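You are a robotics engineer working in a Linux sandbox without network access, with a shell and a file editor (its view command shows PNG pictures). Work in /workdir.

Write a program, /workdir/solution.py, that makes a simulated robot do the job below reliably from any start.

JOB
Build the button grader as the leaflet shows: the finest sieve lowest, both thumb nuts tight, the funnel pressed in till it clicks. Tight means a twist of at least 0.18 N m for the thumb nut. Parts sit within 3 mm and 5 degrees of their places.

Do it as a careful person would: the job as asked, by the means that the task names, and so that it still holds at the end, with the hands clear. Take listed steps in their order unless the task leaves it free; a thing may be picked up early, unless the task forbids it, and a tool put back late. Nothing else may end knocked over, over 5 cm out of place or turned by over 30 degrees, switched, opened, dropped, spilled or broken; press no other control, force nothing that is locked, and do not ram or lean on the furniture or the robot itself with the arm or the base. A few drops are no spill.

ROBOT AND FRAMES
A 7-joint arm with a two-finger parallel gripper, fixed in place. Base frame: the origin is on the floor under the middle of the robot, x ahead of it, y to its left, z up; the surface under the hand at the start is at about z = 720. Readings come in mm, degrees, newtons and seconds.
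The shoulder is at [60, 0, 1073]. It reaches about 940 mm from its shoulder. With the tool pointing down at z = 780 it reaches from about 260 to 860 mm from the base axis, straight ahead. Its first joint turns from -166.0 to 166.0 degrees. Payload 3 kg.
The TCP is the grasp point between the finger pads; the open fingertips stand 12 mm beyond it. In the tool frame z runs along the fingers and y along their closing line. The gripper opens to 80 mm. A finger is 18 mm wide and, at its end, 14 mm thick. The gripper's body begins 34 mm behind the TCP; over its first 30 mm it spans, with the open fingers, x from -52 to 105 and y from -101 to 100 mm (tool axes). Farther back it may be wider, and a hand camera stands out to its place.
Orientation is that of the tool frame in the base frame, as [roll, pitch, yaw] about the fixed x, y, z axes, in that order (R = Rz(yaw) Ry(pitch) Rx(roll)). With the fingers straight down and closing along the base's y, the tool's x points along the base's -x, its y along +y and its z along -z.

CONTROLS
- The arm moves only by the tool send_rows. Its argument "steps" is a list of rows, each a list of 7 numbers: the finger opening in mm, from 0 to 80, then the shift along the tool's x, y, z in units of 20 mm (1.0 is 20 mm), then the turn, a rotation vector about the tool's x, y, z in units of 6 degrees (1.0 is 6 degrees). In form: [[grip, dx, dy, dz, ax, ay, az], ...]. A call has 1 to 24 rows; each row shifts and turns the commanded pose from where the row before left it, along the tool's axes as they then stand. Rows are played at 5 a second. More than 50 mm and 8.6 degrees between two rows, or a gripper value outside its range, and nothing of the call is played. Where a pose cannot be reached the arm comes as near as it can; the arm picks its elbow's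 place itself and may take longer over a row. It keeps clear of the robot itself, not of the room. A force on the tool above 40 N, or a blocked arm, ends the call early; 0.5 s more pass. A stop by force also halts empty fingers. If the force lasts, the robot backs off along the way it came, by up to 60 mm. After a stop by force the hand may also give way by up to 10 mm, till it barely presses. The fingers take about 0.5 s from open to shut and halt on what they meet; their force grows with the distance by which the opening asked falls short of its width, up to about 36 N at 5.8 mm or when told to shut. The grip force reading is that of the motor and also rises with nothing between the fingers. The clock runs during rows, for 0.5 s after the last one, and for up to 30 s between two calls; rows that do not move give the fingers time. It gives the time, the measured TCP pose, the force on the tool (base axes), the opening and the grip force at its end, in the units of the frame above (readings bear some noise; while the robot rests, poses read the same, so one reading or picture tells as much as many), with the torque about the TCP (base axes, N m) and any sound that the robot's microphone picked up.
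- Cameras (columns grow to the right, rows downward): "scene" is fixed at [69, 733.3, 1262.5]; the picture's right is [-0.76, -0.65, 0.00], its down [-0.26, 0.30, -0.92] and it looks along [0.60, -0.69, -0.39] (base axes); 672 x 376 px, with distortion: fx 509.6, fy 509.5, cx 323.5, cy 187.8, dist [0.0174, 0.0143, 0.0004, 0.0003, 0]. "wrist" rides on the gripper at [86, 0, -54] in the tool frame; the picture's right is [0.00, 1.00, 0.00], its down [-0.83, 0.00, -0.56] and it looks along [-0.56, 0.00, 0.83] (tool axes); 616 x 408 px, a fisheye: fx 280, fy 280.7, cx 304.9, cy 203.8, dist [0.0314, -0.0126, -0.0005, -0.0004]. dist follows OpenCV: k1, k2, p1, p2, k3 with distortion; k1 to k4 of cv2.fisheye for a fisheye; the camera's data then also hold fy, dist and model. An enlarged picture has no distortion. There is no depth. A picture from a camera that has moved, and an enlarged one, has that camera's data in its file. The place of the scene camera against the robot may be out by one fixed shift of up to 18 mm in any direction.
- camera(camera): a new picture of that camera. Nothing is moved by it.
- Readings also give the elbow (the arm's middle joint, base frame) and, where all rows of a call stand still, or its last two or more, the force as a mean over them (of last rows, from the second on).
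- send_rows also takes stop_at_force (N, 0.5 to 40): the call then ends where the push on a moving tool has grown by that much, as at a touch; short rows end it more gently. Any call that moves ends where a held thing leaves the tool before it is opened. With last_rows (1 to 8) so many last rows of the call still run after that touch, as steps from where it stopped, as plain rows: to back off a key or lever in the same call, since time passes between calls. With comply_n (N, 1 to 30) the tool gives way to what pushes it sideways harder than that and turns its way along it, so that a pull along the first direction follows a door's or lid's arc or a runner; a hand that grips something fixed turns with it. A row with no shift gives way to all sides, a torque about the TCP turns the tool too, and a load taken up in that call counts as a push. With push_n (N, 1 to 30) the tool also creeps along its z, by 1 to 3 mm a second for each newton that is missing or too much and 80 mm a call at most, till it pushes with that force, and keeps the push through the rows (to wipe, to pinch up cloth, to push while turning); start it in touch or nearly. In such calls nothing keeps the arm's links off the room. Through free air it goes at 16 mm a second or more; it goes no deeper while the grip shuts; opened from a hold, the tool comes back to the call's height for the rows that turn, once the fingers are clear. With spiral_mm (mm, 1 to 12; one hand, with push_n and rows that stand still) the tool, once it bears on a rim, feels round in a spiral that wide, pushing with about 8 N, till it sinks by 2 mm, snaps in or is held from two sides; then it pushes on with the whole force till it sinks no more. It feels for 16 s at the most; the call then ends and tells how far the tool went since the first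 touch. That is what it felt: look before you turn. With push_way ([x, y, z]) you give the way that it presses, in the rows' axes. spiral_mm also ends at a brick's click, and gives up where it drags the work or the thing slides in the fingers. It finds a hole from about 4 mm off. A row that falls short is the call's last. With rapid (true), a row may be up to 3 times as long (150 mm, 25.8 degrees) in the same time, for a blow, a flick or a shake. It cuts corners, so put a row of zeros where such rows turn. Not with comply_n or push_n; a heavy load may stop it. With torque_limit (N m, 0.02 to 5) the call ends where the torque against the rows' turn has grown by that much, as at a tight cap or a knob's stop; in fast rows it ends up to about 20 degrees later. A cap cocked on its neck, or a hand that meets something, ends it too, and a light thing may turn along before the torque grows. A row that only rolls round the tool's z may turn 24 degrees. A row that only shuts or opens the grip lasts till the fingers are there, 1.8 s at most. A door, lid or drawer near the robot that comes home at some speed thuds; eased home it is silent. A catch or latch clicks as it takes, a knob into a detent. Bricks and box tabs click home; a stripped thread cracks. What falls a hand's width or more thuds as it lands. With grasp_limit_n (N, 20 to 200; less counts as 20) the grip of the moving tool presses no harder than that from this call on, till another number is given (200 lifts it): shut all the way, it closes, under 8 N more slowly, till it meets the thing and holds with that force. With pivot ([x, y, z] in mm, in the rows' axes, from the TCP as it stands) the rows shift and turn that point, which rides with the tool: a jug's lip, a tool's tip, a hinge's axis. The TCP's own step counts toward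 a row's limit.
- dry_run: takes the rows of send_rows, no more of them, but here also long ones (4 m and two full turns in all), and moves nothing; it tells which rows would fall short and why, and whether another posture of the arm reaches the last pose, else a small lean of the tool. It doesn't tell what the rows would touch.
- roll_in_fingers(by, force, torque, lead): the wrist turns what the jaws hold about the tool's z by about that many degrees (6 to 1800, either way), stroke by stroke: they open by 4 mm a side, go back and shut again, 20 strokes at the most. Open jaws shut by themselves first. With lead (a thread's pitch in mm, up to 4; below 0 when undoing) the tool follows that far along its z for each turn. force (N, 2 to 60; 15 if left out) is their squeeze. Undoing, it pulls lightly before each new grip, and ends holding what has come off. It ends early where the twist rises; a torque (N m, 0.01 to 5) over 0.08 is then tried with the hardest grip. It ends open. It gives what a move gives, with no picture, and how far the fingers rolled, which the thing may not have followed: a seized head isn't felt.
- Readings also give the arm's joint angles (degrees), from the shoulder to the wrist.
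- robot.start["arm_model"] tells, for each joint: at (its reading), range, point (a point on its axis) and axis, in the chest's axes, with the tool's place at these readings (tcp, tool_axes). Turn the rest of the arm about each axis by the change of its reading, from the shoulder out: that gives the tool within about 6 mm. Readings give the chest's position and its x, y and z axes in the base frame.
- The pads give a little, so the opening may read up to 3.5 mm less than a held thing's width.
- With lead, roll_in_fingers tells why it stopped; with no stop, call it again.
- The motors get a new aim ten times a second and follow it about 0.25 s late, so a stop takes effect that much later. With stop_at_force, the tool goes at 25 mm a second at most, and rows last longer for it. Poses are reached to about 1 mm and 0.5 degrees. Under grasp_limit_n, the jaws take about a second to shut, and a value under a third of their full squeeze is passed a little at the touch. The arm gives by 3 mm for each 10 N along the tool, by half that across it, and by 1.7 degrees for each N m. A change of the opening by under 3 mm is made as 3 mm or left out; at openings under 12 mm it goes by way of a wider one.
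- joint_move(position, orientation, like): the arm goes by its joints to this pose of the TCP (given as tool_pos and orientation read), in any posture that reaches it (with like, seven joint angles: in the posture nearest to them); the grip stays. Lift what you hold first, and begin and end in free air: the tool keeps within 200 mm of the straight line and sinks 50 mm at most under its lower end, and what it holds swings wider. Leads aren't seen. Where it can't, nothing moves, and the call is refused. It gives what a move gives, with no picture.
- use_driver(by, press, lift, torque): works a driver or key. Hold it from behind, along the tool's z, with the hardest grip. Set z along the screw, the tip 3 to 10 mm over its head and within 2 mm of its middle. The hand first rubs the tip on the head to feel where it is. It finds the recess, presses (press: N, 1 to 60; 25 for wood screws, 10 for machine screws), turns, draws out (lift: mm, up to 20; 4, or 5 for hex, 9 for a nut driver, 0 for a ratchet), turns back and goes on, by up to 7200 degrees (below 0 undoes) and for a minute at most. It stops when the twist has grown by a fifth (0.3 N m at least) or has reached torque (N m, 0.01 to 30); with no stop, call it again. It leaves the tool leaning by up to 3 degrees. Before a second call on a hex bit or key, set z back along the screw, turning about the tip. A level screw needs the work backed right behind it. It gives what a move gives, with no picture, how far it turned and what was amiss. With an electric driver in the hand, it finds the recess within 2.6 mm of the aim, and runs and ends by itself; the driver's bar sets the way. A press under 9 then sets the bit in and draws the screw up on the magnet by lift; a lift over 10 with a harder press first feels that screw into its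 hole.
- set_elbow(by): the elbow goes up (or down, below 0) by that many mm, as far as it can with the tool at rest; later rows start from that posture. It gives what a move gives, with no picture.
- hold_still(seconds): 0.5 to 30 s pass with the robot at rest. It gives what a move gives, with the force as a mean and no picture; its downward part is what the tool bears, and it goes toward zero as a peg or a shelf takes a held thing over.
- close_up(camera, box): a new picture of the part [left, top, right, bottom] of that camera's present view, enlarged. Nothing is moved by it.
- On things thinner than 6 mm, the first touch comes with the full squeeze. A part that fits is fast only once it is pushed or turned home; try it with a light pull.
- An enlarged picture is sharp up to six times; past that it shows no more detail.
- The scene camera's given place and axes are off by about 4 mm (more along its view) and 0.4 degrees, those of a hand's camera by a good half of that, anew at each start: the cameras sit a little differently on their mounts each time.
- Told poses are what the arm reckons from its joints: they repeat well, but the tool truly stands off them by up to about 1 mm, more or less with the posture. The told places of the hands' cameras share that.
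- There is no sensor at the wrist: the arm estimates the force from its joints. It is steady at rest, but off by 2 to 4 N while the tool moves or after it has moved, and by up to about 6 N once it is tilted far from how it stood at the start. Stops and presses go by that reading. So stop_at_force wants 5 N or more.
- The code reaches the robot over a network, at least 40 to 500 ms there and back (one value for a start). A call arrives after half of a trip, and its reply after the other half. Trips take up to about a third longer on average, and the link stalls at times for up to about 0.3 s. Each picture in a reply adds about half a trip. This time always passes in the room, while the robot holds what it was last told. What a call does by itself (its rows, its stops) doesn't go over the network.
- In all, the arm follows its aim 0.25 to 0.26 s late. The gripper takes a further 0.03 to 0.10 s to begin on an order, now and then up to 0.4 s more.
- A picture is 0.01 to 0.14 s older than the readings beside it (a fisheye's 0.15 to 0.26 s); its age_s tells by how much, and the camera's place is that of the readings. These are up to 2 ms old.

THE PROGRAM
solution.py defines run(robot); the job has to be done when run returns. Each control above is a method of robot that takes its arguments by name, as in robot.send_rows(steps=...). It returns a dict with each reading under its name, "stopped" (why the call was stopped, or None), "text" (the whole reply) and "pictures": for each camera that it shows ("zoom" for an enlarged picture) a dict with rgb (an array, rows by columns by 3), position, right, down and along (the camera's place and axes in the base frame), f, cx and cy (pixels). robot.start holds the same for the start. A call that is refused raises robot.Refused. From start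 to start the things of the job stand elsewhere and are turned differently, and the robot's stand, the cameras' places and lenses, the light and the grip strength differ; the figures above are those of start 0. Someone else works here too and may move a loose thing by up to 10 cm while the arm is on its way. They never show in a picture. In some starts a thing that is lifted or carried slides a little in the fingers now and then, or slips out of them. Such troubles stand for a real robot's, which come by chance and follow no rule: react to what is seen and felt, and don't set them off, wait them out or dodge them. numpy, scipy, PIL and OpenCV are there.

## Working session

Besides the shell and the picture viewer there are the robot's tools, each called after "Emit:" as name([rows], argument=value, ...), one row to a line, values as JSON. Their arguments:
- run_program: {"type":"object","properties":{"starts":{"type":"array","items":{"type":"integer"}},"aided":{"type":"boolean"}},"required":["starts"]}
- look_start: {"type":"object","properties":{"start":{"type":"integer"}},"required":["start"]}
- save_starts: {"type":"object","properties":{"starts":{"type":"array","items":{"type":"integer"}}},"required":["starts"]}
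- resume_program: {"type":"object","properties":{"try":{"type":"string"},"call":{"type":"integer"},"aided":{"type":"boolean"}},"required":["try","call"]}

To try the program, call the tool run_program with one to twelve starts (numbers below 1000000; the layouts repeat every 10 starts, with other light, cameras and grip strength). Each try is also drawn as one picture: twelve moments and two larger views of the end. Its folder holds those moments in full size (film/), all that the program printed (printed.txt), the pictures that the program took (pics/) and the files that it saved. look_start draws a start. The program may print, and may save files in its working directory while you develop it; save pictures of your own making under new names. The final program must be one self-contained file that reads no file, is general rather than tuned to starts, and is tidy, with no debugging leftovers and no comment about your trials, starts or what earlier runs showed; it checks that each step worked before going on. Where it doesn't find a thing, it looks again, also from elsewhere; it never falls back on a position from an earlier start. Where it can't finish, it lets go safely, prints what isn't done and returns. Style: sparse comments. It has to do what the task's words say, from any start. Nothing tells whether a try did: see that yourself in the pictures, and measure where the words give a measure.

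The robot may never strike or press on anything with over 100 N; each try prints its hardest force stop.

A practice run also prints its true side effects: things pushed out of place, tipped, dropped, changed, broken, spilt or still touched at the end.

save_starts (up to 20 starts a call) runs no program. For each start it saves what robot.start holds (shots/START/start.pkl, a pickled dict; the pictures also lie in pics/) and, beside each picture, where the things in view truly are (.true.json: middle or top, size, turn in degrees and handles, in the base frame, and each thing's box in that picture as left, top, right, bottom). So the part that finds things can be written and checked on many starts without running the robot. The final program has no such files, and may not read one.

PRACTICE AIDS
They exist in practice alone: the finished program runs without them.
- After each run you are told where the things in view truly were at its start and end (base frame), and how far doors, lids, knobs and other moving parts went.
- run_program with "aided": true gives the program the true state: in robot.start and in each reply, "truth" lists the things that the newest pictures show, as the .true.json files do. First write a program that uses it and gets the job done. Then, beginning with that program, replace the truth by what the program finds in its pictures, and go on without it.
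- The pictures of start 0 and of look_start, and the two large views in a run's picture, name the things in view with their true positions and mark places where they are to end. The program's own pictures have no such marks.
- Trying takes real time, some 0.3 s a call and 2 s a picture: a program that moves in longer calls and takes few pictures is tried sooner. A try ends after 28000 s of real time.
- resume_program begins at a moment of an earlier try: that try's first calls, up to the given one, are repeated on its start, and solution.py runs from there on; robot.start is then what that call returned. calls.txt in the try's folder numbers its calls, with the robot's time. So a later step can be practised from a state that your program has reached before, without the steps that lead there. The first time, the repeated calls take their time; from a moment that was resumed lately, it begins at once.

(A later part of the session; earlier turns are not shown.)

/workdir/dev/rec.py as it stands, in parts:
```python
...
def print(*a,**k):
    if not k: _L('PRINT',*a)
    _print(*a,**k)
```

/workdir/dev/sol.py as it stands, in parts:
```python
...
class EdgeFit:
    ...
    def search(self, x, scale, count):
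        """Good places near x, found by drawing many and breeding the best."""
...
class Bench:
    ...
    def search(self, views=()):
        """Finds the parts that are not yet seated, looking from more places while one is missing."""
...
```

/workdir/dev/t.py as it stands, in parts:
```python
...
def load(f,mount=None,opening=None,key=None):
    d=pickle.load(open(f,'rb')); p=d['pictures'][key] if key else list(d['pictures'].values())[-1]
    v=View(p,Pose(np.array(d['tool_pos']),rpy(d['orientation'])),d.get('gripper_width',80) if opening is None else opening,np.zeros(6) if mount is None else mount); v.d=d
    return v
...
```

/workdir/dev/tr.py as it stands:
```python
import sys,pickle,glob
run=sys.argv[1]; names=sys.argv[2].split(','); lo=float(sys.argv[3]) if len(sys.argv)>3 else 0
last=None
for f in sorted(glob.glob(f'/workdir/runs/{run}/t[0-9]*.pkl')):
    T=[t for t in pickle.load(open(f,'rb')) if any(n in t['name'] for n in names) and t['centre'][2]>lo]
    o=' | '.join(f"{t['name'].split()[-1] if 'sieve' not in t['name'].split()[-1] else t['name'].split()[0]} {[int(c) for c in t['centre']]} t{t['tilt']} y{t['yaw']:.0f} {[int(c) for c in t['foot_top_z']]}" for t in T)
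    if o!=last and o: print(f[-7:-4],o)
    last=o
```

```bash
cd /workdir; grep -n "PRINT" runs/024_start*/log.txt | cut -c1-150; s=35; n=$(grep -n "PRINT.*hand met" runs/024_start$s/log.txt | head -1 | cut -d: -f1); sed -n "$((n-22)),$((n+6))p" runs/024_start$s/log.txt | cut -c1-260
```

```text
runs/024_start14/log.txt:391:PRINT second thumb nut: the arm stopped: stopped in row 12: the force on the tool passed its limit at 40 N (the readings 
runs/024_start14/log.txt:526:PRINT The grader is built.
runs/024_start20/log.txt:505:PRINT The grader is built.
runs/024_start21/log.txt:186:PRINT red sieve: it is not where it was
runs/024_start21/log.txt:363:PRINT second thumb nut: the arm stopped: stopped in row 8: the force on the tool passed its limit at 40 N (the readings a
runs/024_start21/log.txt:471:PRINT The grader is built.
runs/024_start22/log.txt:176:PRINT green sieve: it slipped out of the fingers
runs/024_start22/log.txt:416:PRINT first thumb nut: it slipped out of the fingers
runs/024_start22/log.txt:548:PRINT The grader is built.
runs/024_start23/log.txt:434:PRINT The grader is built.
runs/024_start25/log.txt:32:PRINT catch pan: it is not where it was
runs/024_start25/log.txt:439:PRINT The grader is built.
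runs/024_start26/log.txt:266:PRINT sieve lid: it slipped out of the fingers
runs/024_start26/log.txt:336:PRINT clamp bar: it slipped out of the fingers
runs/024_start26/log.txt:481:PRINT second thumb nut: it slipped out of the fingers
runs/024_start26/log.txt:581:PRINT The grader is built.
runs/024_start27/log.txt:460:PRINT The grader is built.
runs/024_start29/log.txt:187:PRINT orange sieve: it is not where it was
runs/024_start29/log.txt:522:PRINT The grader is built.
runs/024_start34/log.txt:127:PRINT blue sieve: it slipped out of the fingers
runs/024_start34/log.txt:319:PRINT sieve lid: it slipped out of the fingers
runs/024_start34/log.txt:348:PRINT sieve lid: it slipped out of the fingers
runs/024_start34/log.txt:580:PRINT The grader is built.
runs/024_start35/log.txt:42:PRINT catch pan: the hand met something on its way down
runs/024_start35/log.txt:476:PRINT The grader is built.
runs/024_start38/log.txt:79:PRINT blue sieve: it is not where it was
runs/024_start38/log.txt:474:PRINT The grader is built.
    68.7 send_rows 4 {} [575.7, 305.7, 1050.2] [179.8, 0.2, -149.3] F [0.7, -2.5, 0.8] w 80.0 0.1 
    73.0 send_rows 7 {} [448.4, 457.4, 1049.3] [179.9, -0.1, -130.6] F [-0.3, -1.5, 1.2] w 80.0 0.1 
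    74.5 joint_move 0  [448.5, 457.2, 1049.3] [179.9, -0.1, -130.6] F [0.2, -1.0, 1.2] w 80.0 0.2 
    78.2 send_rows 4 {} [406.6, 489.4, 1050.5] [-180.0, -0.1, -125.4] F [1.1, -2.2, 0.0] w 80.0 0.0 
    79.4 joint_move 0  [406.5, 489.4, 1050.6] [-180.0, -0.1, -125.5] F [0.3, -1.8, -0.8] w 80.0 0.1 
search 
take clamp bar {'to_seat': False}
  best_turn spare 8 place [736.7 411.2 720. ] grip [10.3 -0.  18.4] tilt 15 roll 80
    112.5 send_rows 2 {} [406.6, 489.4, 1050.5] [-180.0, -0.1, -125.5] F [0.5, -1.8, -0.9] w 62.0 0.1 
    117.0 send_rows 18 {} [729.8, 419.2, 878.7] [176.0, -14.0, 133.1] F [-0.9, -0.6, 0.7] w 62.0 0.0 
    118.8 joint_move 0  [729.9, 418.8, 879.1] [176.1, -13.9, 132.9] F [0.2, -0.8, 0.0] w 62.0 0.1 
feel 
    122.8 send_rows 11 {'stop_at_force': 7} [730.0, 419.3, 798.0] [175.8, -14.3, 133.0] F [-0.8, -1.7, 1.4] w 62.0 0.1 
 -> feel -0.4
    123.9 joint_move 0  [730.1, 419.1, 798.2] [175.8, -14.3, 133.0] F [-0.6, -1.9, 1.5] w 62.0 0.0 
  fit bar v14 score 0.90 at [736.9 412.1 720. ] tilt 0.0 change [ 0.5 -0.8  0. ] [0.  0.  0.2] 0.1s
      truth clamp bar [737.0, 412.0, 725.0] tilt 0 yaw -48.0 err [-0.1  0.1  0. ]
    128.2 send_rows 4 {} [730.1, 419.5, 766.8] [175.8, -14.3, 133.0] F [0.8, -0.3, 1.9] w 62.0 0.1 
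feel 
    130.2 send_rows 4 {'stop_at_force': 7} [729.2, 419.9, 746.7] [176.2, -13.9, 133.4] F [-0.1, -1.0, 0.8] w 62.0 0.3 ["stopped in row 4: the force on the tool changed by as much as was asked; the commanded pose now lies on the row's line, as far along as the 
    131.5 send_rows 2 {'stop_at_force': 7} [729.5, 419.8, 746.8] [176.1, -13.7, 133.3] F [0.9, -1.8, 1.7] w 62.0 0.1 ["stopped in row 2: the force on the tool changed by as much as was asked; the commanded pose now lies on the row's line, as far along as the t
 -> feel 8.4
PRINT catch pan: the hand met something on its way down
recover 
    133.3 send_rows 4 {} [728.9, 419.7, 806.5] [175.9, -13.7, 133.4] F [-0.1, -0.7, -0.3] w 62.0 0.0 
search 
    135.2 send_rows 5 {} [729.1, 419.8, 906.5] [175.9, -13.7, 133.4] F [0.1, -1.1, -1.1] w 62.0 0.1 
    138.7 send_rows 13 {} [657.5, 43.0, 1049.0] [179.9, 0.3, -176.2] F [0.2, -1.0, 0.7] w 62.0 0.2 
    143.1 send_rows 8 {} [587.7, 283.3, 1050.2] [-179.9, -0.1, -151.5] F [0.6, -1.4, 1.6] w 62.0 0.1 
```

```bash
cd /workdir; for s in 20 27 38 22; do echo == $s; grep  "roll_in_fingers\|^run_down\|^tighten" runs/024_start$s/log.txt | sed 's/\[[-0-9., ]*\] F/F/' | cut -c1-330; done
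```

```text
== 20
run_down first thumb nut 
    608.1 roll_in_fingers 0 {'by': 990.0, 'force': 20, 'torque': 0.2, 'lead': 1.0} [695.1, 42.2, 903.9] F [-3.3, -0.6, 0.2] w 41.2 0.0 ['fingers rolled: 990.0', 'strokes: 7']
    669.0 roll_in_fingers 0 {'by': 990.0, 'force': 20, 'torque': 0.2, 'lead': 1.0} [695.1, 41.9, 903.5] F [-1.1, 0.0, 0.2] w 40.9 0.0 ['fingers rolled: 920.0', 'strokes: 6']
run_down second thumb nut 
    782.7 roll_in_fingers 0 {'by': 990.0, 'force': 20, 'torque': 0.2, 'lead': 1.0} [695.1, 178.3, 904.0] F [-0.8, 0.0, 0.4] w 41.2 0.0 ['fingers rolled: 990.0', 'strokes: 7']
    850.7 roll_in_fingers 0 {'by': 990.0, 'force': 20, 'torque': 0.2, 'lead': 1.0} [695.3, 178.1, 902.3] F [-1.9, 0.6, 0.9] w 41.2 0.1 ['fingers rolled: 821.0', 'strokes: 7', 'stopped: the twist at the wrist rose to the torque asked for']
tighten 
    868.2 roll_in_fingers 0 {'by': 200, 'force': 20, 'torque': 0.2, 'lead': 1.0} [695.8, 177.8, 902.7] F [-2.7, 0.7, 0.7] w 41.4 0.0 ['fingers rolled: 11.0', 'strokes: 2', 'stopped: the twist at the wrist rose to the torque asked for']
    879.9 roll_in_fingers 0 {'by': 90, 'force': 20, 'torque': 0.3, 'lead': 1.0} [695.9, 177.7, 902.7] F [-1.0, 0.3, 1.2] w 39.4 0.2 ['fingers rolled: 1.0', 'strokes: 2', 'stopped: the twist at the wrist rose to the torque asked for']
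    902.6 roll_in_fingers 0 {'by': 200, 'force': 20, 'torque': 0.2, 'lead': 1.0} [694.8, 42.1, 901.8] F [-3.5, 0.1, 1.1] w 40.3 0.0 ['fingers rolled: 200.0', 'strokes: 3']
    924.6 roll_in_fingers 0 {'by': 200, 'force': 20, 'torque': 0.2, 'lead': 1.0} [695.4, 41.9, 902.8] F [-0.6, 2.5, 0.6] w 41.4 0.0 ['fingers rolled: 200.0', 'strokes: 3']
    958.1 roll_in_fingers 0 {'by': 200, 'force': 20, 'torque': 0.2, 'lead': 1.0} [695.1, 42.0, 902.8] F [-1.5, 0.5, 1.8] w 40.3 0.1 ['fingers rolled: 189.0', 'strokes: 4', 'stopped: the twist at the wrist rose to the torque asked for']
    976.3 roll_in_fingers 0 {'by': 90, 'force': 20, 'torque': 0.3, 'lead': 1.0} [695.2, 41.8, 902.7] F [-2.4, 1.1, -0.2] w 39.4 0.0 ['fingers rolled: 90.0', 'strokes: 3']
    987.7 roll_in_fingers 0 {'by': 90, 'force': 20, 'torque': 0.2, 'lead': 1.0} [695.1, 42.1, 902.7] F [-1.0, 0.5, 2.1] w 39.4 0.0 ['fingers rolled: 1.0', 'strokes: 2', 'stopped: the twist at the wrist rose to the torque asked for']
== 27
run_down first thumb nut 
    540.4 roll_in_fingers 0 {'by': 990.0, 'force': 20, 'torque': 0.2, 'lead': 1.0} [674.1, 309.4, 906.0] F [-0.4, -0.3, -0.3] w 41.4 0.2 ['fingers rolled: 990.0', 'strokes: 7']
    602.9 roll_in_fingers 0 {'by': 990.0, 'force': 20, 'torque': 0.2, 'lead': 1.0} [673.9, 309.5, 904.2] F [-0.5, 0.4, 1.0] w 41.4 0.1 ['fingers rolled: 910.0', 'strokes: 6']
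run_down second thumb nut 
    728.8 roll_in_fingers 0 {'by': 990.0, 'force': 20, 'torque': 0.2, 'lead': 1.0} [577.3, 405.9, 904.5] F [-0.8, 1.5, 0.7] w 39.4 0.0 ['fingers rolled: 990.0', 'strokes: 7']
    800.0 roll_in_fingers 0 {'by': 990.0, 'force': 20, 'torque': 0.2, 'lead': 1.0} [577.8, 405.5, 902.7] F [-0.2, 0.8, 1.8] w 39.4 0.1 ['fingers rolled: 842.0', 'strokes: 7', 'stopped: the twist at the wrist rose to the torque asked for']
tighten 
    819.8 roll_in_fingers 0 {'by': 200, 'force': 20, 'torque': 0.2, 'lead': 1.0} [576.7, 405.1, 902.5] F [-0.5, 0.5, 0.9] w 39.8 0.1 ['fingers rolled: 2.0', 'strokes: 2', 'stopped: the twist at the wrist rose to the torque asked for']
    828.4 roll_in_fingers 0 {'by': 90, 'force': 20, 'torque': 0.3, 'lead': 1.0} [577.4, 406.5, 902.9] F [-2.0, 0.9, 0.2] w 40.4 0.1 ['fingers rolled: 90.0', 'strokes: 2']
    848.2 roll_in_fingers 0 {'by': 90, 'force': 20, 'torque': 0.2, 'lead': 1.0} [577.1, 405.7, 903.3] F [-0.9, 1.0, 0.1] w 41.4 0.0 ['fingers rolled: 2.0', 'strokes: 2', 'stopped: the twist at the wrist rose to the torque asked for']
    871.8 roll_in_fingers 0 {'by': 200, 'force': 20, 'torque': 0.2, 'lead': 1.0} [673.8, 309.2, 902.8] F [-0.9, -0.2, 0.9] w 41.2 0.1 ['fingers rolled: 200.0', 'strokes: 3']
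    895.4 roll_in_fingers 0 {'by': 200, 'force': 20, 'torque': 0.2, 'lead': 1.0} [673.7, 309.1, 902.9] F [-0.1, 0.8, 1.1] w 41.2 0.0 ['fingers rolled: 200.0', 'strokes: 3']
    919.9 roll_in_fingers 0 {'by': 200, 'force': 20, 'torque': 0.2, 'lead': 1.0} [674.1, 309.1, 903.1] F [-0.2, -0.1, 0.6] w 40.4 0.1 ['fingers rolled: 200.0', 'strokes: 3']
    952.8 roll_in_fingers 0 {'by': 200, 'force': 20, 'torque': 0.2, 'lead': 1.0} [673.7, 308.9, 902.6] F [-0.8, 0.8, 0.9] w 41.4 0.0 ['fingers rolled: 132.0', 'strokes: 4', 'stopped: the twist at the wrist rose to the torque asked for']
    962.9 roll_in_fingers 0 {'by': 90, 'force': 20, 'torque': 0.3, 'lead': 1.0} [673.7, 309.4, 902.9] F [-0.4, -0.4, 1.1] w 39.4 0.1 ['fingers rolled: 90.0', 'strokes: 2']
    975.7 roll_in_fingers 0 {'by': 90, 'force': 20, 'torque': 0.2, 'lead': 1.0} [673.6, 309.8, 903.1] F [0.2, 0.5, 0.6] w 41.4 0.0 ['fingers rolled: 2.0', 'strokes: 2', 'stopped: the twist at the wrist rose to the torque asked for']
== 38
run_down first thumb nut 
    649.7 roll_in_fingers 0 {'by': 990.0, 'force': 20, 'torque': 0.2, 'lead': 1.0} [358.2, 644.8, 904.0] F [0.4, 0.2, -0.5] w 41.4 0.0 ['fingers rolled: 990.0', 'strokes: 7']
    722.1 roll_in_fingers 0 {'by': 990.0, 'force': 20, 'torque': 0.2, 'lead': 1.0} [358.2, 645.1, 902.8] F [-0.7, -1.3, -1.0] w 39.6 0.0 ['fingers rolled: 855.0', 'strokes: 7', 'stopped: the twist at the wrist rose to the torque asked for']
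run_down second thumb nut 
    816.9 roll_in_fingers 0 {'by': 990.0, 'force': 20, 'torque': 0.2, 'lead': 1.0} [222.3, 645.1, 903.8] F [-1.1, 0.4, -0.9] w 39.4 0.1 ['fingers rolled: 990.0', 'strokes: 7']
    881.8 roll_in_fingers 0 {'by': 990.0, 'force': 20, 'torque': 0.2, 'lead': 1.0} [222.7, 645.3, 903.7] F [-0.2, -0.8, -1.7] w 39.4 0.0 ['fingers rolled: 920.0', 'strokes: 6']
tighten 
    911.6 roll_in_fingers 0 {'by': 200, 'force': 20, 'torque': 0.2, 'lead': 1.0} [221.7, 644.6, 902.4] F [-0.2, -0.5, -1.3] w 40.5 0.1 ['fingers rolled: 200.0', 'strokes: 3']
    929.5 roll_in_fingers 0 {'by': 200, 'force': 20, 'torque': 0.2, 'lead': 1.0} [359.1, 645.5, 902.7] F [0.0, 0.5, 0.0] w 40.7 0.1 ['fingers rolled: 11.0', 'strokes: 2', 'stopped: the twist at the wrist rose to the torque asked for']
    948.2 roll_in_fingers 0 {'by': 90, 'force': 20, 'torque': 0.3, 'lead': 1.0} [359.0, 644.4, 902.8] F [-1.4, 1.1, -0.4] w 40.3 0.1 ['fingers rolled: 90.0', 'strokes: 3']
    961.6 roll_in_fingers 0 {'by': 90, 'force': 20, 'torque': 0.2, 'lead': 1.0} [358.8, 644.5, 902.8] F [-1.2, 0.3, -0.4] w 41.4 0.0 ['fingers rolled: 1.0', 'strokes: 2', 'stopped: the twist at the wrist rose to the torque asked for']
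    989.1 roll_in_fingers 0 {'by': 200, 'force': 20, 'torque': 0.2, 'lead': 1.0} [221.9, 644.7, 902.8] F [-0.2, 0.8, -1.2] w 41.4 0.1 ['fingers rolled: 200.0', 'strokes: 3']
    1022.0 roll_in_fingers 0 {'by': 200, 'force': 20, 'torque': 0.2, 'lead': 1.0} [222.1, 645.0, 902.8] F [-0.4, -0.5, 0.0] w 40.5 0.0 ['fingers rolled: 113.0', 'strokes: 4', 'stopped: the twist at the wrist rose to the torque asked for']
    1031.2 roll_in_fingers 0 {'by': 90, 'force': 20, 'torque': 0.3, 'lead': 1.0} [222.6, 644.3, 902.7] F [-0.2, -0.2, -0.2] w 40.5 0.0 ['fingers rolled: 90.0', 'strokes: 2']
    1044.3 roll_in_fingers 0 {'by': 90, 'force': 20, 'torque': 0.2, 'lead': 1.0} [221.8, 645.0, 902.9] F [-0.4, -0.4, -0.2] w 41.4 0.2 ['fingers rolled: 2.0', 'strokes: 2', 'stopped: the twist at the wrist rose to the torque asked for']
== 22
run_down first thumb nut 
    729.5 roll_in_fingers 0 {'by': 990.0, 'force': 20, 'torque': 0.2, 'lead': 1.0} [645.2, 92.9, 904.8] F [-2.8, 0.4, 0.1] w 40.3 0.0 ['fingers rolled: 990.0', 'strokes: 7']
    799.2 roll_in_fingers 0 {'by': 990.0, 'force': 20, 'torque': 0.2, 'lead': 1.0} [645.2, 92.3, 904.4] F [-1.8, 0.8, 0.6] w 40.1 0.0 ['fingers rolled: 821.0', 'strokes: 7', 'stopped: the twist at the wrist rose to the torque asked for']
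run_down second thumb nut 
    889.0 roll_in_fingers 0 {'by': 990.0, 'force': 20, 'torque': 0.2, 'lead': 1.0} [645.1, 228.2, 904.8] F [-2.0, 1.7, -0.2] w 40.3 0.1 ['fingers rolled: 990.0', 'strokes: 7']
    958.0 roll_in_fingers 0 {'by': 990.0, 'force': 20, 'torque': 0.2, 'lead': 1.0} [644.8, 228.3, 902.9] F [0.2, 0.3, 0.6] w 40.3 0.0 ['fingers rolled: 820.0', 'strokes: 7', 'stopped: the twist at the wrist rose to the torque asked for']
tighten 
    977.7 roll_in_fingers 0 {'by': 200, 'force': 20, 'torque': 0.2, 'lead': 1.0} [643.9, 228.5, 902.8] F [0.5, 0.8, -0.9] w 41.3 0.0 ['fingers rolled: 18.0', 'strokes: 2', 'stopped: the twist at the wrist rose to the torque asked for']
    989.9 roll_in_fingers 0 {'by': 90, 'force': 20, 'torque': 0.3, 'lead': 1.0} [643.9, 228.7, 902.8] F [-3.0, 1.3, -0.5] w 39.4 0.1 ['fingers rolled: 2.0', 'strokes: 2', 'stopped: the twist at the wrist rose to the torque asked for']
    1007.5 roll_in_fingers 0 {'by': 200, 'force': 20, 'torque': 0.2, 'lead': 1.0} [642.8, 92.8, 902.8] F [-3.2, 0.5, 0.2] w 39.4 0.1 ['fingers rolled: 2.0', 'strokes: 2', 'stopped: the twist at the wrist rose to the torque asked for']
    1025.0 roll_in_fingers 0 {'by': 90, 'force': 20, 'torque': 0.3, 'lead': 1.0} [645.1, 92.0, 902.2] F [-0.6, 0.4, 2.1] w 40.1 0.1 ['fingers rolled: 90.0', 'strokes: 2']
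    1058.9 roll_in_fingers 0 {'by': 90, 'force': 20, 'torque': 0.2, 'lead': 1.0} [644.9, 92.4, 903.1] F [-1.1, -0.2, -1.1] w 40.6 0.1 ['fingers rolled: 79.0', 'strokes: 4', 'stopped: the twist at the wrist rose to the torque asked for']
```

```bash
cd /workdir; ls runs/024_start27 | grep -v "pkl" | head -30; cat runs/024_start27/printed.txt | tail; for s in 20 27 38 22; do echo == $s; python dev/tr.py 024_start$s nut,bar,lid 860 | cut -c1-250; done
```

```text
calls.txt
film
film.png
log.txt
pics
printed.txt
solution.py
The grader is built.
== 20
057 lid [696, 109, 916] t0 y83 [899, 933]
059 lid [694, 109, 881] t0 y84 [864, 898]
067 lid [694, 109, 881] t0 y84 [864, 898] | bar [695, 110, 933] t0 y-90 [928, 938]
069 lid [695, 109, 881] t0 y84 [864, 898] | bar [696, 109, 881] t1 y-90 [875, 887]
077 lid [695, 109, 881] t0 y84 [864, 898] | bar [696, 109, 881] t1 y-90 [875, 887] | nut [696, 41, 933] t1 y70 [925, 940]
079 lid [695, 109, 881] t0 y84 [864, 898] | bar [696, 109, 881] t1 y-90 [875, 887] | nut [695, 42, 893] t0 y-49 [886, 900]
087 lid [695, 109, 881] t0 y84 [864, 898] | bar [696, 109, 881] t1 y-90 [875, 887] | nut [695, 177, 933] t0 y-61 [926, 940] | nut [695, 42, 893] t0 y-49 [886, 900]
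089 lid [695, 109, 881] t0 y84 [864, 898] | bar [696, 109, 882] t0 y-90 [876, 887] | nut [695, 178, 894] t0 y-88 [887, 901] | nut [695, 42, 893] t0 y-49 [886, 900]
091 lid [695, 109, 881] t1 y84 [863, 898] | bar [696, 109, 881] t1 y-90 [874, 887] | nut [695, 178, 894] t0 y-94 [887, 901] | nut [695, 42, 892] t0 y40 [885, 899]
095 lid [696, 110, 881] t1 y83 [863, 898] | bar [696, 109, 881] t1 y-90 [874, 887] | nut [695, 178, 894] t0 y-94 [887, 901] | nut [695, 42, 892] t0 y40 [885, 899]
== 27
054 lid [625, 357, 916] t0 y-63 [899, 933]
056 lid [624, 357, 881] t0 y-63 [864, 898]
060 lid [624, 357, 881] t0 y-63 [864, 898] | bar [625, 357, 933] t4 y-45 [926, 940]
062 lid [625, 357, 881] t0 y-63 [864, 898] | bar [626, 357, 881] t1 y-45 [875, 887]
066 lid [625, 357, 881] t0 y-63 [864, 898] | bar [626, 357, 881] t1 y-45 [875, 887] | nut [673, 308, 933] t0 y-13 [926, 940]
068 lid [625, 357, 881] t0 y-63 [864, 898] | bar [626, 357, 881] t1 y-45 [875, 887] | nut [674, 309, 893] t0 y-112 [886, 900]
076 lid [625, 357, 881] t0 y-63 [864, 898] | bar [626, 357, 881] t1 y-45 [875, 887] | nut [578, 405, 934] t0 y-91 [927, 941] | nut [674, 309, 893] t0 y-112 [886, 900]
078 lid [625, 357, 881] t0 y-63 [864, 898] | bar [626, 357, 882] t0 y-45 [876, 887] | nut [578, 405, 894] t0 y-121 [887, 901] | nut [674, 309, 893] t0 y-112 [886, 900]
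080 lid [625, 357, 881] t1 y-63 [863, 898] | bar [626, 357, 881] t1 y-44 [874, 887] | nut [578, 405, 894] t0 y-121 [887, 901] | nut [674, 309, 892] t0 y-55 [885, 899]
084 lid [625, 358, 881] t1 y-63 [863, 898] | bar [626, 357, 881] t1 y-44 [874, 887] | nut [578, 405, 894] t0 y-121 [887, 901] | nut [674, 309, 892] t0 y-55 [885, 899]
== 38
059 lid [291, 645, 917] t0 y-122 [900, 934]
061 lid [290, 644, 881] t0 y-122 [864, 898]
069 lid [290, 644, 881] t0 y-122 [864, 898] | bar [289, 645, 932] t0 y0 [926, 937]
071 lid [290, 644, 881] t0 y-122 [864, 898] | bar [290, 646, 881] t1 y0 [875, 887]
075 lid [290, 644, 881] t0 y-122 [864, 898] | bar [290, 646, 881] t1 y0 [875, 887] | nut [357, 643, 934] t0 y-4 [927, 941]
077 lid [290, 644, 881] t0 y-122 [864, 898] | bar [290, 646, 882] t0 y0 [877, 887] | nut [358, 645, 894] t0 y-37 [887, 901]
081 lid [290, 644, 881] t0 y-122 [864, 898] | bar [290, 646, 882] t0 y0 [877, 887] | nut [358, 645, 894] t0 y-37 [887, 901] | nut [223, 645, 933] t0 y161 [926, 940]
083 lid [290, 644, 881] t0 y-122 [864, 898] | bar [290, 646, 882] t0 y0 [876, 887] | nut [358, 645, 894] t0 y-37 [887, 901] | nut [222, 645, 893] t0 y52 [886, 900]
085 lid [290, 644, 881] t1 y-122 [863, 898] | bar [290, 645, 881] t1 y1 [875, 887] | nut [358, 645, 894] t0 y-38 [887, 901] | nut [222, 645, 892] t0 y-107 [885, 899]
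089 lid [289, 645, 881] t1 y-122 [863, 899] | bar [290, 645, 881] t1 y1 [875, 887] | nut [358, 645, 894] t0 y-38 [887, 901] | nut [222, 645, 892] t0 y-106 [885, 899]
== 22
071 lid [645, 160, 916] t0 y-119 [899, 933]
073 lid [643, 159, 881] t0 y-119 [864, 898]
081 lid [643, 159, 881] t0 y-119 [864, 898] | bar [643, 159, 937] t1 y-90 [931, 943]
083 lid [644, 159, 881] t0 y-119 [864, 898] | bar [645, 159, 882] t0 y-90 [877, 887]
094 lid [644, 159, 881] t0 y-119 [864, 898] | bar [645, 159, 882] t0 y-90 [877, 887] | nut [643, 92, 933] t1 y90 [926, 940]
096 lid [644, 159, 881] t0 y-119 [864, 898] | bar [645, 159, 882] t0 y-90 [877, 887] | nut [645, 92, 894] t0 y58 [887, 901]
100 lid [644, 159, 881] t0 y-119 [864, 898] | bar [645, 159, 882] t0 y-90 [877, 887] | nut [645, 92, 894] t0 y58 [887, 901] | nut [645, 228, 934] t0 y45 [927, 941]
102 lid [644, 159, 881] t0 y-119 [864, 898] | bar [645, 159, 882] t0 y-90 [877, 887] | nut [645, 92, 894] t0 y58 [887, 901] | nut [645, 228, 894] t0 y19 [887, 901]
104 lid [644, 159, 881] t0 y-119 [864, 898] | bar [645, 159, 882] t0 y-90 [877, 887] | nut [645, 92, 894] t0 y56 [887, 901] | nut [645, 228, 894] t0 y16 [887, 901]
108 lid [645, 160, 881] t0 y-119 [864, 898] | bar [645, 159, 882] t0 y-90 [877, 887] | nut [645, 92, 894] t0 y56 [887, 901] | nut [645, 228, 894] t0 y16 [887, 901]
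```

```bash
cd /workdir; for d in runs/024_start*; do echo == $d; grep  "roll_in_fingers\|^run_down\|^tighten" $d/log.txt | python -c "
import sys,re
o=[]
for l in sys.stdin:
    if 'roll_in' not in l: o.append('| '+l.split()[1 if 'run' in l else 0]); continue
    p=re.search(r'\} \[([-0-9., ]*)\]',l).group(1).split(', ')
    o.append(re.search(r'rolled: ([0-9]*)',l).group(1)+('*' if 'torque asked' in l else '')+('' if 'stopped' not in l or 'torque asked' in l else '?')+('(%.0f,%.0f)'%(float(p[0]),float(p[1])) if \"'by': 200\" in l else '')+('T' if '0.3, ' in l[:90] else ''))
print(' '.join(o))
"; python dev/tr.py ${d#runs/} nut,bar 860 | cut -c1-250 | grep -v "93[0-9]\] t" | sed 's/ y-*[0-9]* / /g' | uniq -f1; done
```

```text
== runs/024_start14
| first 990 910 | second 990 900 | tighten 200(459,645) 200(322,645) 166*(459,645) 2*T 75*(322,645) 17*T
068 bar [390, 645, 881] t0 [876, 886]
074 bar [390, 645, 881] t0 [876, 886] | nut [322, 645, 894] t0 [887, 901]
089 bar [390, 645, 881] t0 [876, 886] | nut [458, 645, 894] t0 [887, 901] | nut [322, 645, 894] t0 [887, 901]
091 bar [390, 645, 881] t0 [876, 886] | nut [458, 645, 893] t0 [886, 900] | nut [322, 645, 893] t0 [886, 900]
== runs/024_start20
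| first 990 920 | second 990 821* | tighten 11*(696,178) 1*T 200(695,42) 200(695,42) 189*(695,42) 90T 1*
069 bar [696, 109, 881] t1 [875, 887]
079 bar [696, 109, 881] t1 [875, 887] | nut [695, 42, 893] t0 [886, 900]
089 bar [696, 109, 882] t0 [876, 887] | nut [695, 178, 894] t0 [887, 901] | nut [695, 42, 893] t0 [886, 900]
091 bar [696, 109, 881] t1 [874, 887] | nut [695, 178, 894] t0 [887, 901] | nut [695, 42, 892] t0 [885, 899]
== runs/024_start21
| first 990 920 | second 990 920 | tighten 200(645,-172) 200(645,-308) 113*(645,-172) 2*T 38*(645,-308) 59*T
071 bar [645, -240, 881] t0 [876, 886]
077 bar [645, -240, 881] t0 [876, 886] | nut [645, -308, 893] t0 [886, 900]
079 bar [645, -239, 881] t0 [876, 886] | nut [645, -308, 893] t0 [886, 900]
088 bar [645, -239, 881] t0 [876, 886] | nut [645, -308, 893] t0 [886, 900] | nut [645, -172, 893] t0 [886, 900]
== runs/024_start22
| first 990 821* | second 990 820* | tighten 18*(644,228) 2*T 2*(643,93) 90T 79*
083 bar [645, 159, 882] t0 [877, 887]
096 bar [645, 159, 882] t0 [877, 887] | nut [645, 92, 894] t0 [887, 901]
102 bar [645, 159, 882] t0 [877, 887] | nut [645, 92, 894] t0 [887, 901] | nut [645, 228, 894] t0 [887, 901]
== runs/024_start23
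| first 990 846* | second 990 827* | tighten 2*(695,178) 90T 11* 2*(694,42) 90T 2*
064 bar [695, 109, 882] t0 [877, 887]
070 bar [696, 109, 882] t0 [877, 887] | nut [695, 42, 894] t0 [887, 901]
076 bar [696, 109, 882] t0 [877, 887] | nut [695, 42, 894] t0 [887, 901] | nut [695, 178, 894] t0 [887, 901]
== runs/024_start25
| first 990 864* | second 990 811* | tighten 115*(614,369) 90T 17* 2*(710,272) 90T 1*
071 bar [662, 321, 882] t0 [877, 887]
077 bar [662, 321, 882] t0 [877, 887] | nut [709, 274, 894] t0 [887, 901]
083 bar [662, 321, 882] t0 [877, 887] | nut [709, 274, 894] t0 [887, 901] | nut [613, 370, 894] t0 [887, 901]
== runs/024_start26
| first 990 849* | second 990 849* | tighten 52*(507,476) 90T 60* 114*(603,380) 90T 17*
092 bar [554, 428, 882] t0 [877, 887]
098 bar [554, 428, 882] t0 [877, 887] | nut [603, 380, 894] t0 [887, 901]
111 bar [554, 428, 882] t0 [877, 887] | nut [507, 476, 894] t0 [887, 901] | nut [603, 380, 894] t0 [887, 901]
== runs/024_start27
| first 990 910 | second 990 842* | tighten 2*(577,405) 90T 2* 200(674,309) 200(674,309) 200(674,309) 132*(674,309) 90T 2*
062 bar [626, 357, 881] t1 [875, 887]
068 bar [626, 357, 881] t1 [875, 887] | nut [674, 309, 893] t0 [886, 900]
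078 bar [626, 357, 882] t0 [876, 887] | nut [578, 405, 894] t0 [887, 901] | nut [674, 309, 893] t0 [886, 900]
080 bar [626, 357, 881] t1 [874, 887] | nut [578, 405, 894] t0 [887, 901] | nut [674, 309, 892] t0 [885, 899]
== runs/024_start29
| first 990 920 | second 990 910 | tighten 200(695,278) 200(695,142) 166*(695,277) 90T 18* 75*(695,142) 1*T
080 bar [696, 209, 881] t0 [876, 886]
086 bar [696, 209, 881] t0 [876, 886] | nut [695, 142, 893] t0 [886, 900]
092 bar [696, 209, 881] t0 [876, 886] | nut [695, 278, 894] t0 [887, 901] | nut [695, 142, 893] t0 [886, 900]
094 bar [695, 209, 881] t0 [876, 886] | nut [695, 278, 893] t0 [886, 900] | nut [695, 142, 893] t0 [886, 900]
098 bar [696, 209, 881] t0 [876, 886] | nut [695, 278, 893] t0 [886, 900] | nut [695, 142, 893] t0 [886, 900]
== runs/024_start34
| first 990 842* | second 990 837* | tighten 53*(458,645) 90T 2* 2*(322,645) 90T 12*
087 bar [391, 645, 882] t0 [877, 887]
093 bar [391, 645, 882] t0 [877, 887] | nut [322, 645, 894] t0 [887, 901]
103 bar [391, 645, 882] t0 [877, 887] | nut [458, 645, 894] t0 [887, 901] | nut [322, 645, 894] t0 [887, 901]
== runs/024_start35
| first 990 910 | second 990 920 | tighten 200(612,370) 200(709,274) 113*(613,370) 2*T 75*(709,274) 17*T
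071 bar [661, 321, 881] t0 [876, 886]
077 bar [661, 321, 881] t0 [876, 886] | nut [709, 274, 894] t0 [887, 901]
083 bar [661, 321, 881] t0 [876, 886] | nut [709, 274, 894] t0 [887, 901] | nut [613, 370, 893] t0 [886, 900]
085 bar [661, 321, 881] t0 [876, 886] | nut [709, 274, 893] t0 [886, 900] | nut [613, 370, 893] t0 [886, 900]
== runs/024_start38
| first 990 855* | second 990 920 | tighten 200(222,645) 11*(359,646) 90T 1* 200(222,645) 113*(222,645) 90T 2*
071 bar [290, 646, 881] t1 [875, 887]
077 bar [290, 646, 882] t0 [877, 887] | nut [358, 645, 894] t0 [887, 901]
083 bar [290, 646, 882] t0 [876, 887] | nut [358, 645, 894] t0 [887, 901] | nut [222, 645, 893] t0 [886, 900]
085 bar [290, 645, 881] t1 [875, 887] | nut [358, 645, 894] t0 [887, 901] | nut [222, 645, 892] t0 [885, 899]
```

```bash
cd /workdir; sed -n 50,75p runs/024_start35/log.txt | cut -c1-220; sed -n 15,45p runs/024_start25/log.txt | cut -c1-220; python - <<'E'
import pickle
for t in pickle.load(open('/workdir/runs/024_start35/t014.pkl','rb')): print(t['name'],t['centre'],t.get('size'),t['yaw'])
E
```

```text
    149.2 send_rows 8 {} [427.8, 473.8, 1049.5] [-179.8, 0.2, -128.1] F [0.7, -2.1, 0.4] w 62.0 0.0 
    150.6 joint_move 0  [427.8, 473.9, 1049.5] [-179.9, 0.2, -128.1] F [-0.5, -0.3, 0.9] w 62.0 0.1 
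    154.8 send_rows 7 {} [429.1, 290.5, 1069.9] [-179.9, 0.2, -141.9] F [0.0, -0.3, 0.7] w 62.0 0.0 
    158.8 send_rows 6 {} [507.2, 146.4, 1070.1] [179.8, -0.1, -161.8] F [0.4, 0.5, 0.3] w 62.0 0.1 
    160.3 joint_move 0  [507.5, 146.8, 1070.5] [179.9, -0.1, -161.8] F [-0.2, -1.5, 2.1] w 62.0 0.0 
take catch pan {'to_seat': True}
  best_turn spare 18 place [559.2 440.  720. ] grip [ 0.  43.4 21. ] tilt 0 roll 66
    176.3 send_rows 2 {} [507.6, 146.5, 1070.2] [179.9, -0.1, -161.8] F [-0.4, -1.4, 1.0] w 17.6 0.1 
    179.4 send_rows 11 {} [540.0, 401.5, 882.3] [-179.9, 0.0, 154.1] F [-1.2, -2.6, 0.1] w 17.6 0.0 
    181.4 send_rows 5 {} [539.8, 400.8, 800.1] [-179.9, -0.1, 154.2] F [-1.0, -0.2, 1.3] w 17.6 0.1 
  fit ring v21 score 0.87 at [560.4 443.4 720. ] tilt 0.0 change [ 0.5 -3.6  0. ] [0. 0. 0.] 0.2s
      truth catch pan [560.0, 443.0, 734.0] tilt 0 yaw 30.0 err [0.4 0.4 0. ]
    185.8 send_rows 4 {} [541.9, 404.9, 769.2] [179.7, 0.0, 153.8] F [0.0, -1.6, 0.4] w 17.6 0.1 
feel 
    187.8 send_rows 4 {'stop_at_force': 7} [540.9, 404.6, 741.0] [179.7, 0.0, 153.8] F [-0.5, -2.3, 0.2] w 17.6 0.0 
 -> feel 0.0
    189.4 send_rows 2 {} [541.3, 404.9, 742.3] [179.6, 0.3, 153.8] F [-0.1, -0.3, 3.1] w 4.6 35.9 
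    191.1 send_rows 4 {} [541.1, 404.1, 800.9] [-179.8, 0.2, 153.8] F [1.1, -0.2, -0.9] w 4.5 36.6 
lower_onto_seat 
  best_turn spare 16 place [661.1 321.8 732. ] grip [ 0.  43.4 21. ] tilt 0 roll 64
    193.6 send_rows 7 {} [541.1, 403.6, 968.2] [-179.8, 0.2, 153.8] F [1.2, -1.1, -0.7] w 4.5 35.7 
    196.1 send_rows 8 {} [635.2, 287.4, 967.5] [-180.0, -0.2, 143.3] F [0.1, 0.5, -0.2] w 4.5 35.9 
    198.7 send_rows 8 {} [636.1, 288.1, 787.6] [179.9, 0.1, 142.8] F [-0.6, -0.2, 1.2] w 4.5 36.0 
  fit ring v23 score 0.96 at [661.4 321.1 763.7] tilt 2.6 change [-0.1  1.9 -3. ] [ 2.7 -0.2 -0. ] 0.4s
      truth catch pan [661.0, 321.0, 778.0] tilt 3 yaw 19.0 err [ 0.8  0.6 -0.3]
    202.8 send_rows 1 {} [635.1, 287.5, 775.0] [177.2, 0.2, 142.9] F [1.0, -0.3, 0.7] w 4.5 36.4 
    57.1 joint_move 0  [660.8, 15.9, 1051.2] [179.8, 0.1, -178.0] F [0.0, 0.0, -2.0] w 80.0 0.1 
    60.1 send_rows 4 {} [655.7, 67.7, 1049.9] [179.9, 0.0, -173.9] F [-1.4, 1.2, -0.7] w 80.0 0.1 
    63.9 send_rows 7 {} [601.1, 258.9, 1049.5] [-179.8, 0.1, -154.4] F [-1.1, -1.3, -2.1] w 80.0 0.1 
    65.1 joint_move 0  [601.2, 258.7, 1049.7] [-179.9, 0.1, -154.5] F [-0.1, -0.4, -1.6] w 80.0 0.1 
    68.2 send_rows 4 {} [576.2, 305.3, 1049.7] [-179.9, 0.1, -149.5] F [-0.7, 0.5, -1.4] w 80.0 0.0 
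    71.9 send_rows 7 {} [449.1, 456.6, 1049.9] [-179.9, -0.2, -130.4] F [-0.1, 0.6, -2.4] w 80.0 0.0 
    73.1 joint_move 0  [449.3, 456.4, 1050.1] [-180.0, -0.2, -130.4] F [-0.3, 0.8, -2.9] w 80.0 0.0 
    76.2 send_rows 4 {} [407.6, 489.5, 1049.9] [-179.9, -0.2, -125.5] F [0.2, 1.3, -0.7] w 80.0 0.0 
search 
take catch pan {'to_seat': True}
  best_turn spare 18 place [561.1 440.9 720. ] grip [ 0.  43.4 21. ] tilt 0 roll 66
    108.2 send_rows 2 {} [407.7, 489.4, 1049.9] [180.0, -0.2, -125.5] F [0.2, 1.5, -0.6] w 17.7 0.0 
    111.6 send_rows 13 {} [543.0, 401.6, 881.5] [179.7, -0.1, 154.0] F [-0.7, 1.9, -2.2] w 17.7 0.1 
    113.3 send_rows 5 {} [541.6, 402.1, 800.5] [-179.8, 0.2, 154.1] F [-0.6, 1.2, -0.7] w 17.7 0.0 
    114.5 joint_move 0  [541.3, 401.7, 800.5] [-179.8, 0.3, 154.1] F [-1.8, 0.9, -0.9] w 17.7 0.0 
  fit ring v14 score 0.06 at [560.6 438.2 720. ] tilt 0.0 change [-0.8  2.7  0. ] [0. 0. 0.] 0.2s
      truth catch pan [599.0, 489.0, 734.0] tilt 0 yaw 32.0 err [-38.4 -50.8   0. ]
PRINT catch pan: it is not where it was
recover 
    118.2 send_rows 4 {} [541.8, 401.7, 860.2] [-179.8, 0.2, 154.1] F [-1.2, 0.5, -0.9] w 17.7 0.1 
search 
    119.1 send_rows 1 {} [541.9, 401.7, 879.9] [-179.8, 0.2, 154.1] F [-0.2, 1.6, -2.4] w 17.7 0.0 
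    122.4 send_rows 13 {} [658.6, 42.1, 1050.8] [179.8, -0.2, -176.1] F [-1.2, 1.3, -3.4] w 17.7 0.1 
    123.6 joint_move 0  [658.5, 41.8, 1050.8] [179.9, -0.2, -176.2] F [-1.8, 1.0, -3.6] w 17.7 0.1 
    127.5 send_rows 8 {} [589.6, 282.0, 1051.0] [180.0, 0.0, -151.9] F [-1.6, 0.2, -2.9] w 17.7 0.0 
    128.7 joint_move 0  [589.6, 281.6, 1050.6] [179.9, 0.0, -152.0] F [-0.9, -0.2, -1.2] w 17.7 0.1 
    132.6 send_rows 8 {} [428.9, 472.5, 1050.5] [180.0, 0.1, -128.2] F [-2.5, 3.3, -1.6] w 17.7 0.1 
    133.8 joint_move 0  [429.2, 472.4, 1050.3] [179.9, 0.1, -128.2] F [0.6, 2.7, -0.7] w 17.7 0.0 
    137.5 send_rows 7 {} [429.7, 289.6, 1070.2] [180.0, 0.0, -141.8] F [-0.7, 2.4, -1.5] w 17.7 0.1 
    141.0 send_rows 6 {} [506.5, 145.2, 1069.7] [179.8, -0.1, -162.0] F [0.4, 0.2, -1.8] w 17.7 0.1 
    142.4 joint_move 0  [506.6, 145.3, 1070.1] [179.9, -0.1, -161.9] F [-0.7, 1.8, -2.0] w 17.7 0.0 
catch pan [560.0, 443.0, 734.0] [90.0, 90.0, 28.0] 30.0
blue sieve [570.0, 143.0, 734.0] [90.0, 90.0, 28.0] 15.0
green sieve [324.0, 446.0, 734.0] [90.0, 90.0, 28.0] -104.0
yellow sieve [884.0, 129.0, 734.0] [90.0, 90.0, 28.0] -73.0
orange sieve [487.0, 268.0, 734.0] [90.0, 90.0, 28.0] 8.0
red sieve [758.0, 227.0, 734.0] [90.0, 90.0, 28.0] -20.0
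sieve lid [528.0, 589.0, 737.0] [90.0, 90.0, 34.0] -133.0
clamp bar [737.0, 412.0, 725.0] [164.0, 54.0, 10.0] -48.0
thumb nut [384.0, 350.0, 727.0] [27.0, 26.0, 14.0] -128.0
thumb nut [696.0, 131.0, 727.0] [27.0, 26.0, 14.0] 21.0
funnel [733.0, -62.0, 741.0] [58.0, 58.0, 43.0] 122.0
leaflet [844.0, 534.0, 853.0] [420.0, 193.0, 265.0] -44.0
button centre [442.0, 647.0, 725.0] [15.0, 15.0, 10.0] -45.0
button centre [403.0, 608.0, 725.0] [15.0, 15.0, 10.0] -45.0
button centre [364.0, 569.0, 725.0] [15.0, 15.0, 10.0] -45.0
button back [400.0, 689.0, 744.0] [24.0, 24.0, 20.0] -45.0
```

```bash
cd /workdir; ls runs/024_start35/pics | head -30; cat dev/mont.py
```

```text
000_scene.json
000_scene.png
000_wrist.json
000_wrist.png
005_wrist.json
005_wrist.png
010_wrist.json
010_wrist.png
015_wrist.json
015_wrist.png
016_zoom.json
016_zoom.png
021_wrist.json
021_wrist.png
022_zoom.json
022_zoom.png
028_wrist.json
028_wrist.png
030_zoom.json
030_zoom.png
035_wrist.json
035_wrist.png
039_wrist.json
039_wrist.png
044_wrist.json
044_wrist.png
048_wrist.json
048_wrist.png
053_wrist.json
053_wrist.png
import sys, cv2, numpy as np, pickle
def load(f):
    if f.endswith('.pkl'):
        d=pickle.load(open(f,'rb')); p=d['pictures'] if 'pictures' in d else {'a':d}
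        return np.ascontiguousarray(list(p.values())[-1]['rgb'][...,::-1])
    return cv2.imread(f)
def mont(ims,cols,out,scale=1.0):
    h=max(i.shape[0] for i in ims); w=max(i.shape[1] for i in ims)
    rows=(len(ims)+cols-1)//cols
    M=np.zeros((rows*h,cols*w,3),np.uint8)
    for k,i in enumerate(ims):
        if i.ndim==2: i=cv2.cvtColor(i,cv2.COLOR_GRAY2BGR)
        M[k//cols*h:k//cols*h+i.shape[0],k%cols*w:k%cols*w+i.shape[1]]=i
    if scale!=1: M=cv2.resize(M,None,fx=scale,fy=scale,interpolation=cv2.INTER_AREA)
    cv2.imwrite(out,M)
if __name__=='__main__':
    mont([load(f) for f in sys.argv[3:]],int(sys.argv[1]),'/workdir/pics/m.png',float(sys.argv[2]))
```

```bash
cd /workdir; python dev/mont.py 2 1 runs/024_start35/v014.pkl runs/024_start35/v012.pkl runs/024_start35/v010.pkl runs/024_start35/v003.pkl; cat runs/024_start35/printed.txt; grep -n "best_turn\|^take\|^set_aside" runs/024_start35/log.txt | head -40; grep -n "best_turn\|^take\|^set_aside" runs/024_start25/log.txt | tail -22
```

```text
catch pan: the hand met something on its way down
The grader is built.
26:take clamp bar {'to_seat': False}
27:  best_turn spare 8 place [736.7 411.2 720. ] grip [10.3 -0.  18.4] tilt 15 roll 80
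55:take catch pan {'to_seat': True}
56:  best_turn spare 18 place [559.2 440.  720. ] grip [ 0.  43.4 21. ] tilt 0 roll 66
69:  best_turn spare 16 place [661.1 321.8 732. ] grip [ 0.  43.4 21. ] tilt 0 roll 64
86:take blue sieve {'to_seat': True}
87:  best_turn spare 18 place [569.2 141.2 720. ] grip [ 0.  43.4 21. ] tilt 0 roll 19
102:  best_turn spare 18 place [661.1 321.8 754. ] grip [ 0.  43.4 21. ] tilt 0 roll 66
117:take green sieve {'to_seat': True}
118:  best_turn spare 18 place [324.2 446.2 720. ] grip [ 0.  43.4 21. ] tilt 0 roll 21
133:  best_turn spare 18 place [661.1 321.8 776. ] grip [ 0.  43.4 21. ] tilt 0 roll 66
148:take yellow sieve {'to_seat': True}
149:  best_turn spare 18 place [881.7 126.2 720. ] grip [ 0.  43.4 21. ] tilt 0 roll 63
163:  best_turn spare 18 place [661.1 321.8 798. ] grip [ 0.  43.4 21. ] tilt 0 roll 66
180:take orange sieve {'to_seat': True}
181:  best_turn spare 18 place [488.  267.5 720. ] grip [ 0.  43.4 21. ] tilt 0 roll 19
196:  best_turn spare 18 place [661.1 321.8 820. ] grip [ 0.  43.4 21. ] tilt 0 roll 66
212:take red sieve {'to_seat': True}
213:  best_turn spare 18 place [755.5 225.  720. ] grip [ 0.  43.4 21. ] tilt 0 roll 21
227:  best_turn spare 18 place [661.1 321.8 842. ] grip [ 0.  43.4 21. ] tilt 0 roll 57
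242:take sieve lid {'to_seat': True}
243:  best_turn spare 18 place [528.  586.2 720. ] grip [ 0.  0. 27.] tilt 0 roll 19
258:  best_turn spare 18 place [661.1 321.8 864. ] grip [ 0.  0. 27.] tilt 0 roll 19
274:take clamp bar {'to_seat': False}
275:  best_turn spare 18 place [688.  441.2 720. ] grip [48.9  9.  14.8] tilt 7 roll 87
288:set_aside 
289:  best_turn spare 18 place [563.  512.2 720. ] grip [48.9 -0.  14.8] tilt 7 roll 17
302:take clamp bar {'to_seat': True}
303:  best_turn spare 18 place [563.5 512.7 720. ] grip [ 0.   0.  13.8] tilt 0 roll 15
315:  best_turn spare 18 place [661.1 321.8 876.5] grip [ 0.   0.  13.8] tilt 0 roll 73
333:take first thumb nut {'to_seat': True}
334:  best_turn spare 18 place [383.  348.7 720. ] grip [ 0.  0. 15.] tilt 0 roll 19
348:  best_turn spare 18 place [709.2 273.7 892. ] grip [ 0.  0. 15.] tilt 0 roll 20
374:take second thumb nut {'to_seat': True}
375:  best_turn spare 18 place [695.5 130.  720. ] grip [ 0.  0. 15.] tilt 0 roll 34
387:  best_turn spare 18 place [613.  369.9 892. ] grip [ 0.  0. 15.] tilt 0 roll 21
409:  best_turn spare 18 place [613.  369.9 886.5] grip [ 0.   0.  16.5] tilt 0 roll 21
415:  best_turn spare 18 place [709.2 273.7 886.5] grip [ 0.   0.  16.5] tilt 0 roll 20
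421:  best_turn spare 18 place [613.  369.9 886.5] grip [ 0.   0.  16.5] tilt 0 roll 21
427:  best_turn spare 18 place [709.2 273.7 886.5] grip [ 0.   0.  16.5] tilt 0 roll 20
201:  best_turn spare 18 place [486.1 265.9 720. ] grip [ 0.  43.4 21. ] tilt 0 roll 19
215:  best_turn spare 18 place [661.7 320.3 820. ] grip [ 0.  43.4 21. ] tilt 0 roll 66
232:take red sieve {'to_seat': True}
233:  best_turn spare 18 place [756.1 223.4 720. ] grip [ 0.  43.4 21. ] tilt 0 roll 21
247:  best_turn spare 18 place [661.7 320.3 842. ] grip [ 0.  43.4 21. ] tilt 0 roll 57
261:take sieve lid {'to_seat': True}
262:  best_turn spare 18 place [528.6 585.9 720. ] grip [ 0.  0. 27.] tilt 0 roll 19
277:  best_turn spare 18 place [661.7 320.3 864. ] grip [ 0.  0. 27.] tilt 0 roll 19
292:take clamp bar {'to_seat': True}
293:  best_turn spare 17 place [467.8 438.9 720. ] grip [ 0.   0.  13.8] tilt 0 roll 107
306:  best_turn spare 18 place [661.7 320.3 876.5] grip [ 0.   0.  13.8] tilt 0 roll 73
321:take first thumb nut {'to_seat': True}
322:  best_turn spare 18 place [383.6 348.4 720. ] grip [ 0.  0. 15.] tilt 0 roll 19
336:  best_turn spare 18 place [709.6 272.  892. ] grip [ 0.  0. 15.] tilt 0 roll 20
357:take second thumb nut {'to_seat': True}
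358:  best_turn spare 18 place [696.1 128.4 720. ] grip [ 0.  0. 15.] tilt 0 roll 33
371:  best_turn spare 18 place [613.8 368.6 892. ] grip [ 0.  0. 15.] tilt 0 roll 21
390:  best_turn spare 18 place [613.8 368.6 886.5] grip [ 0.   0.  16.5] tilt 0 roll 21
399:  best_turn spare 18 place [709.6 272.  886.5] grip [ 0.   0.  16.5] tilt 0 roll 20
407:take funnel {'to_seat': True}
408:  best_turn spare 18 place [732.3 -66.6 720. ] grip [ 0.  0. 38.] tilt 0 roll 20
420:  best_turn spare 18 place [661.7 320.3 885. ] grip [ 0.  0. 38.] tilt 0 roll 19
```

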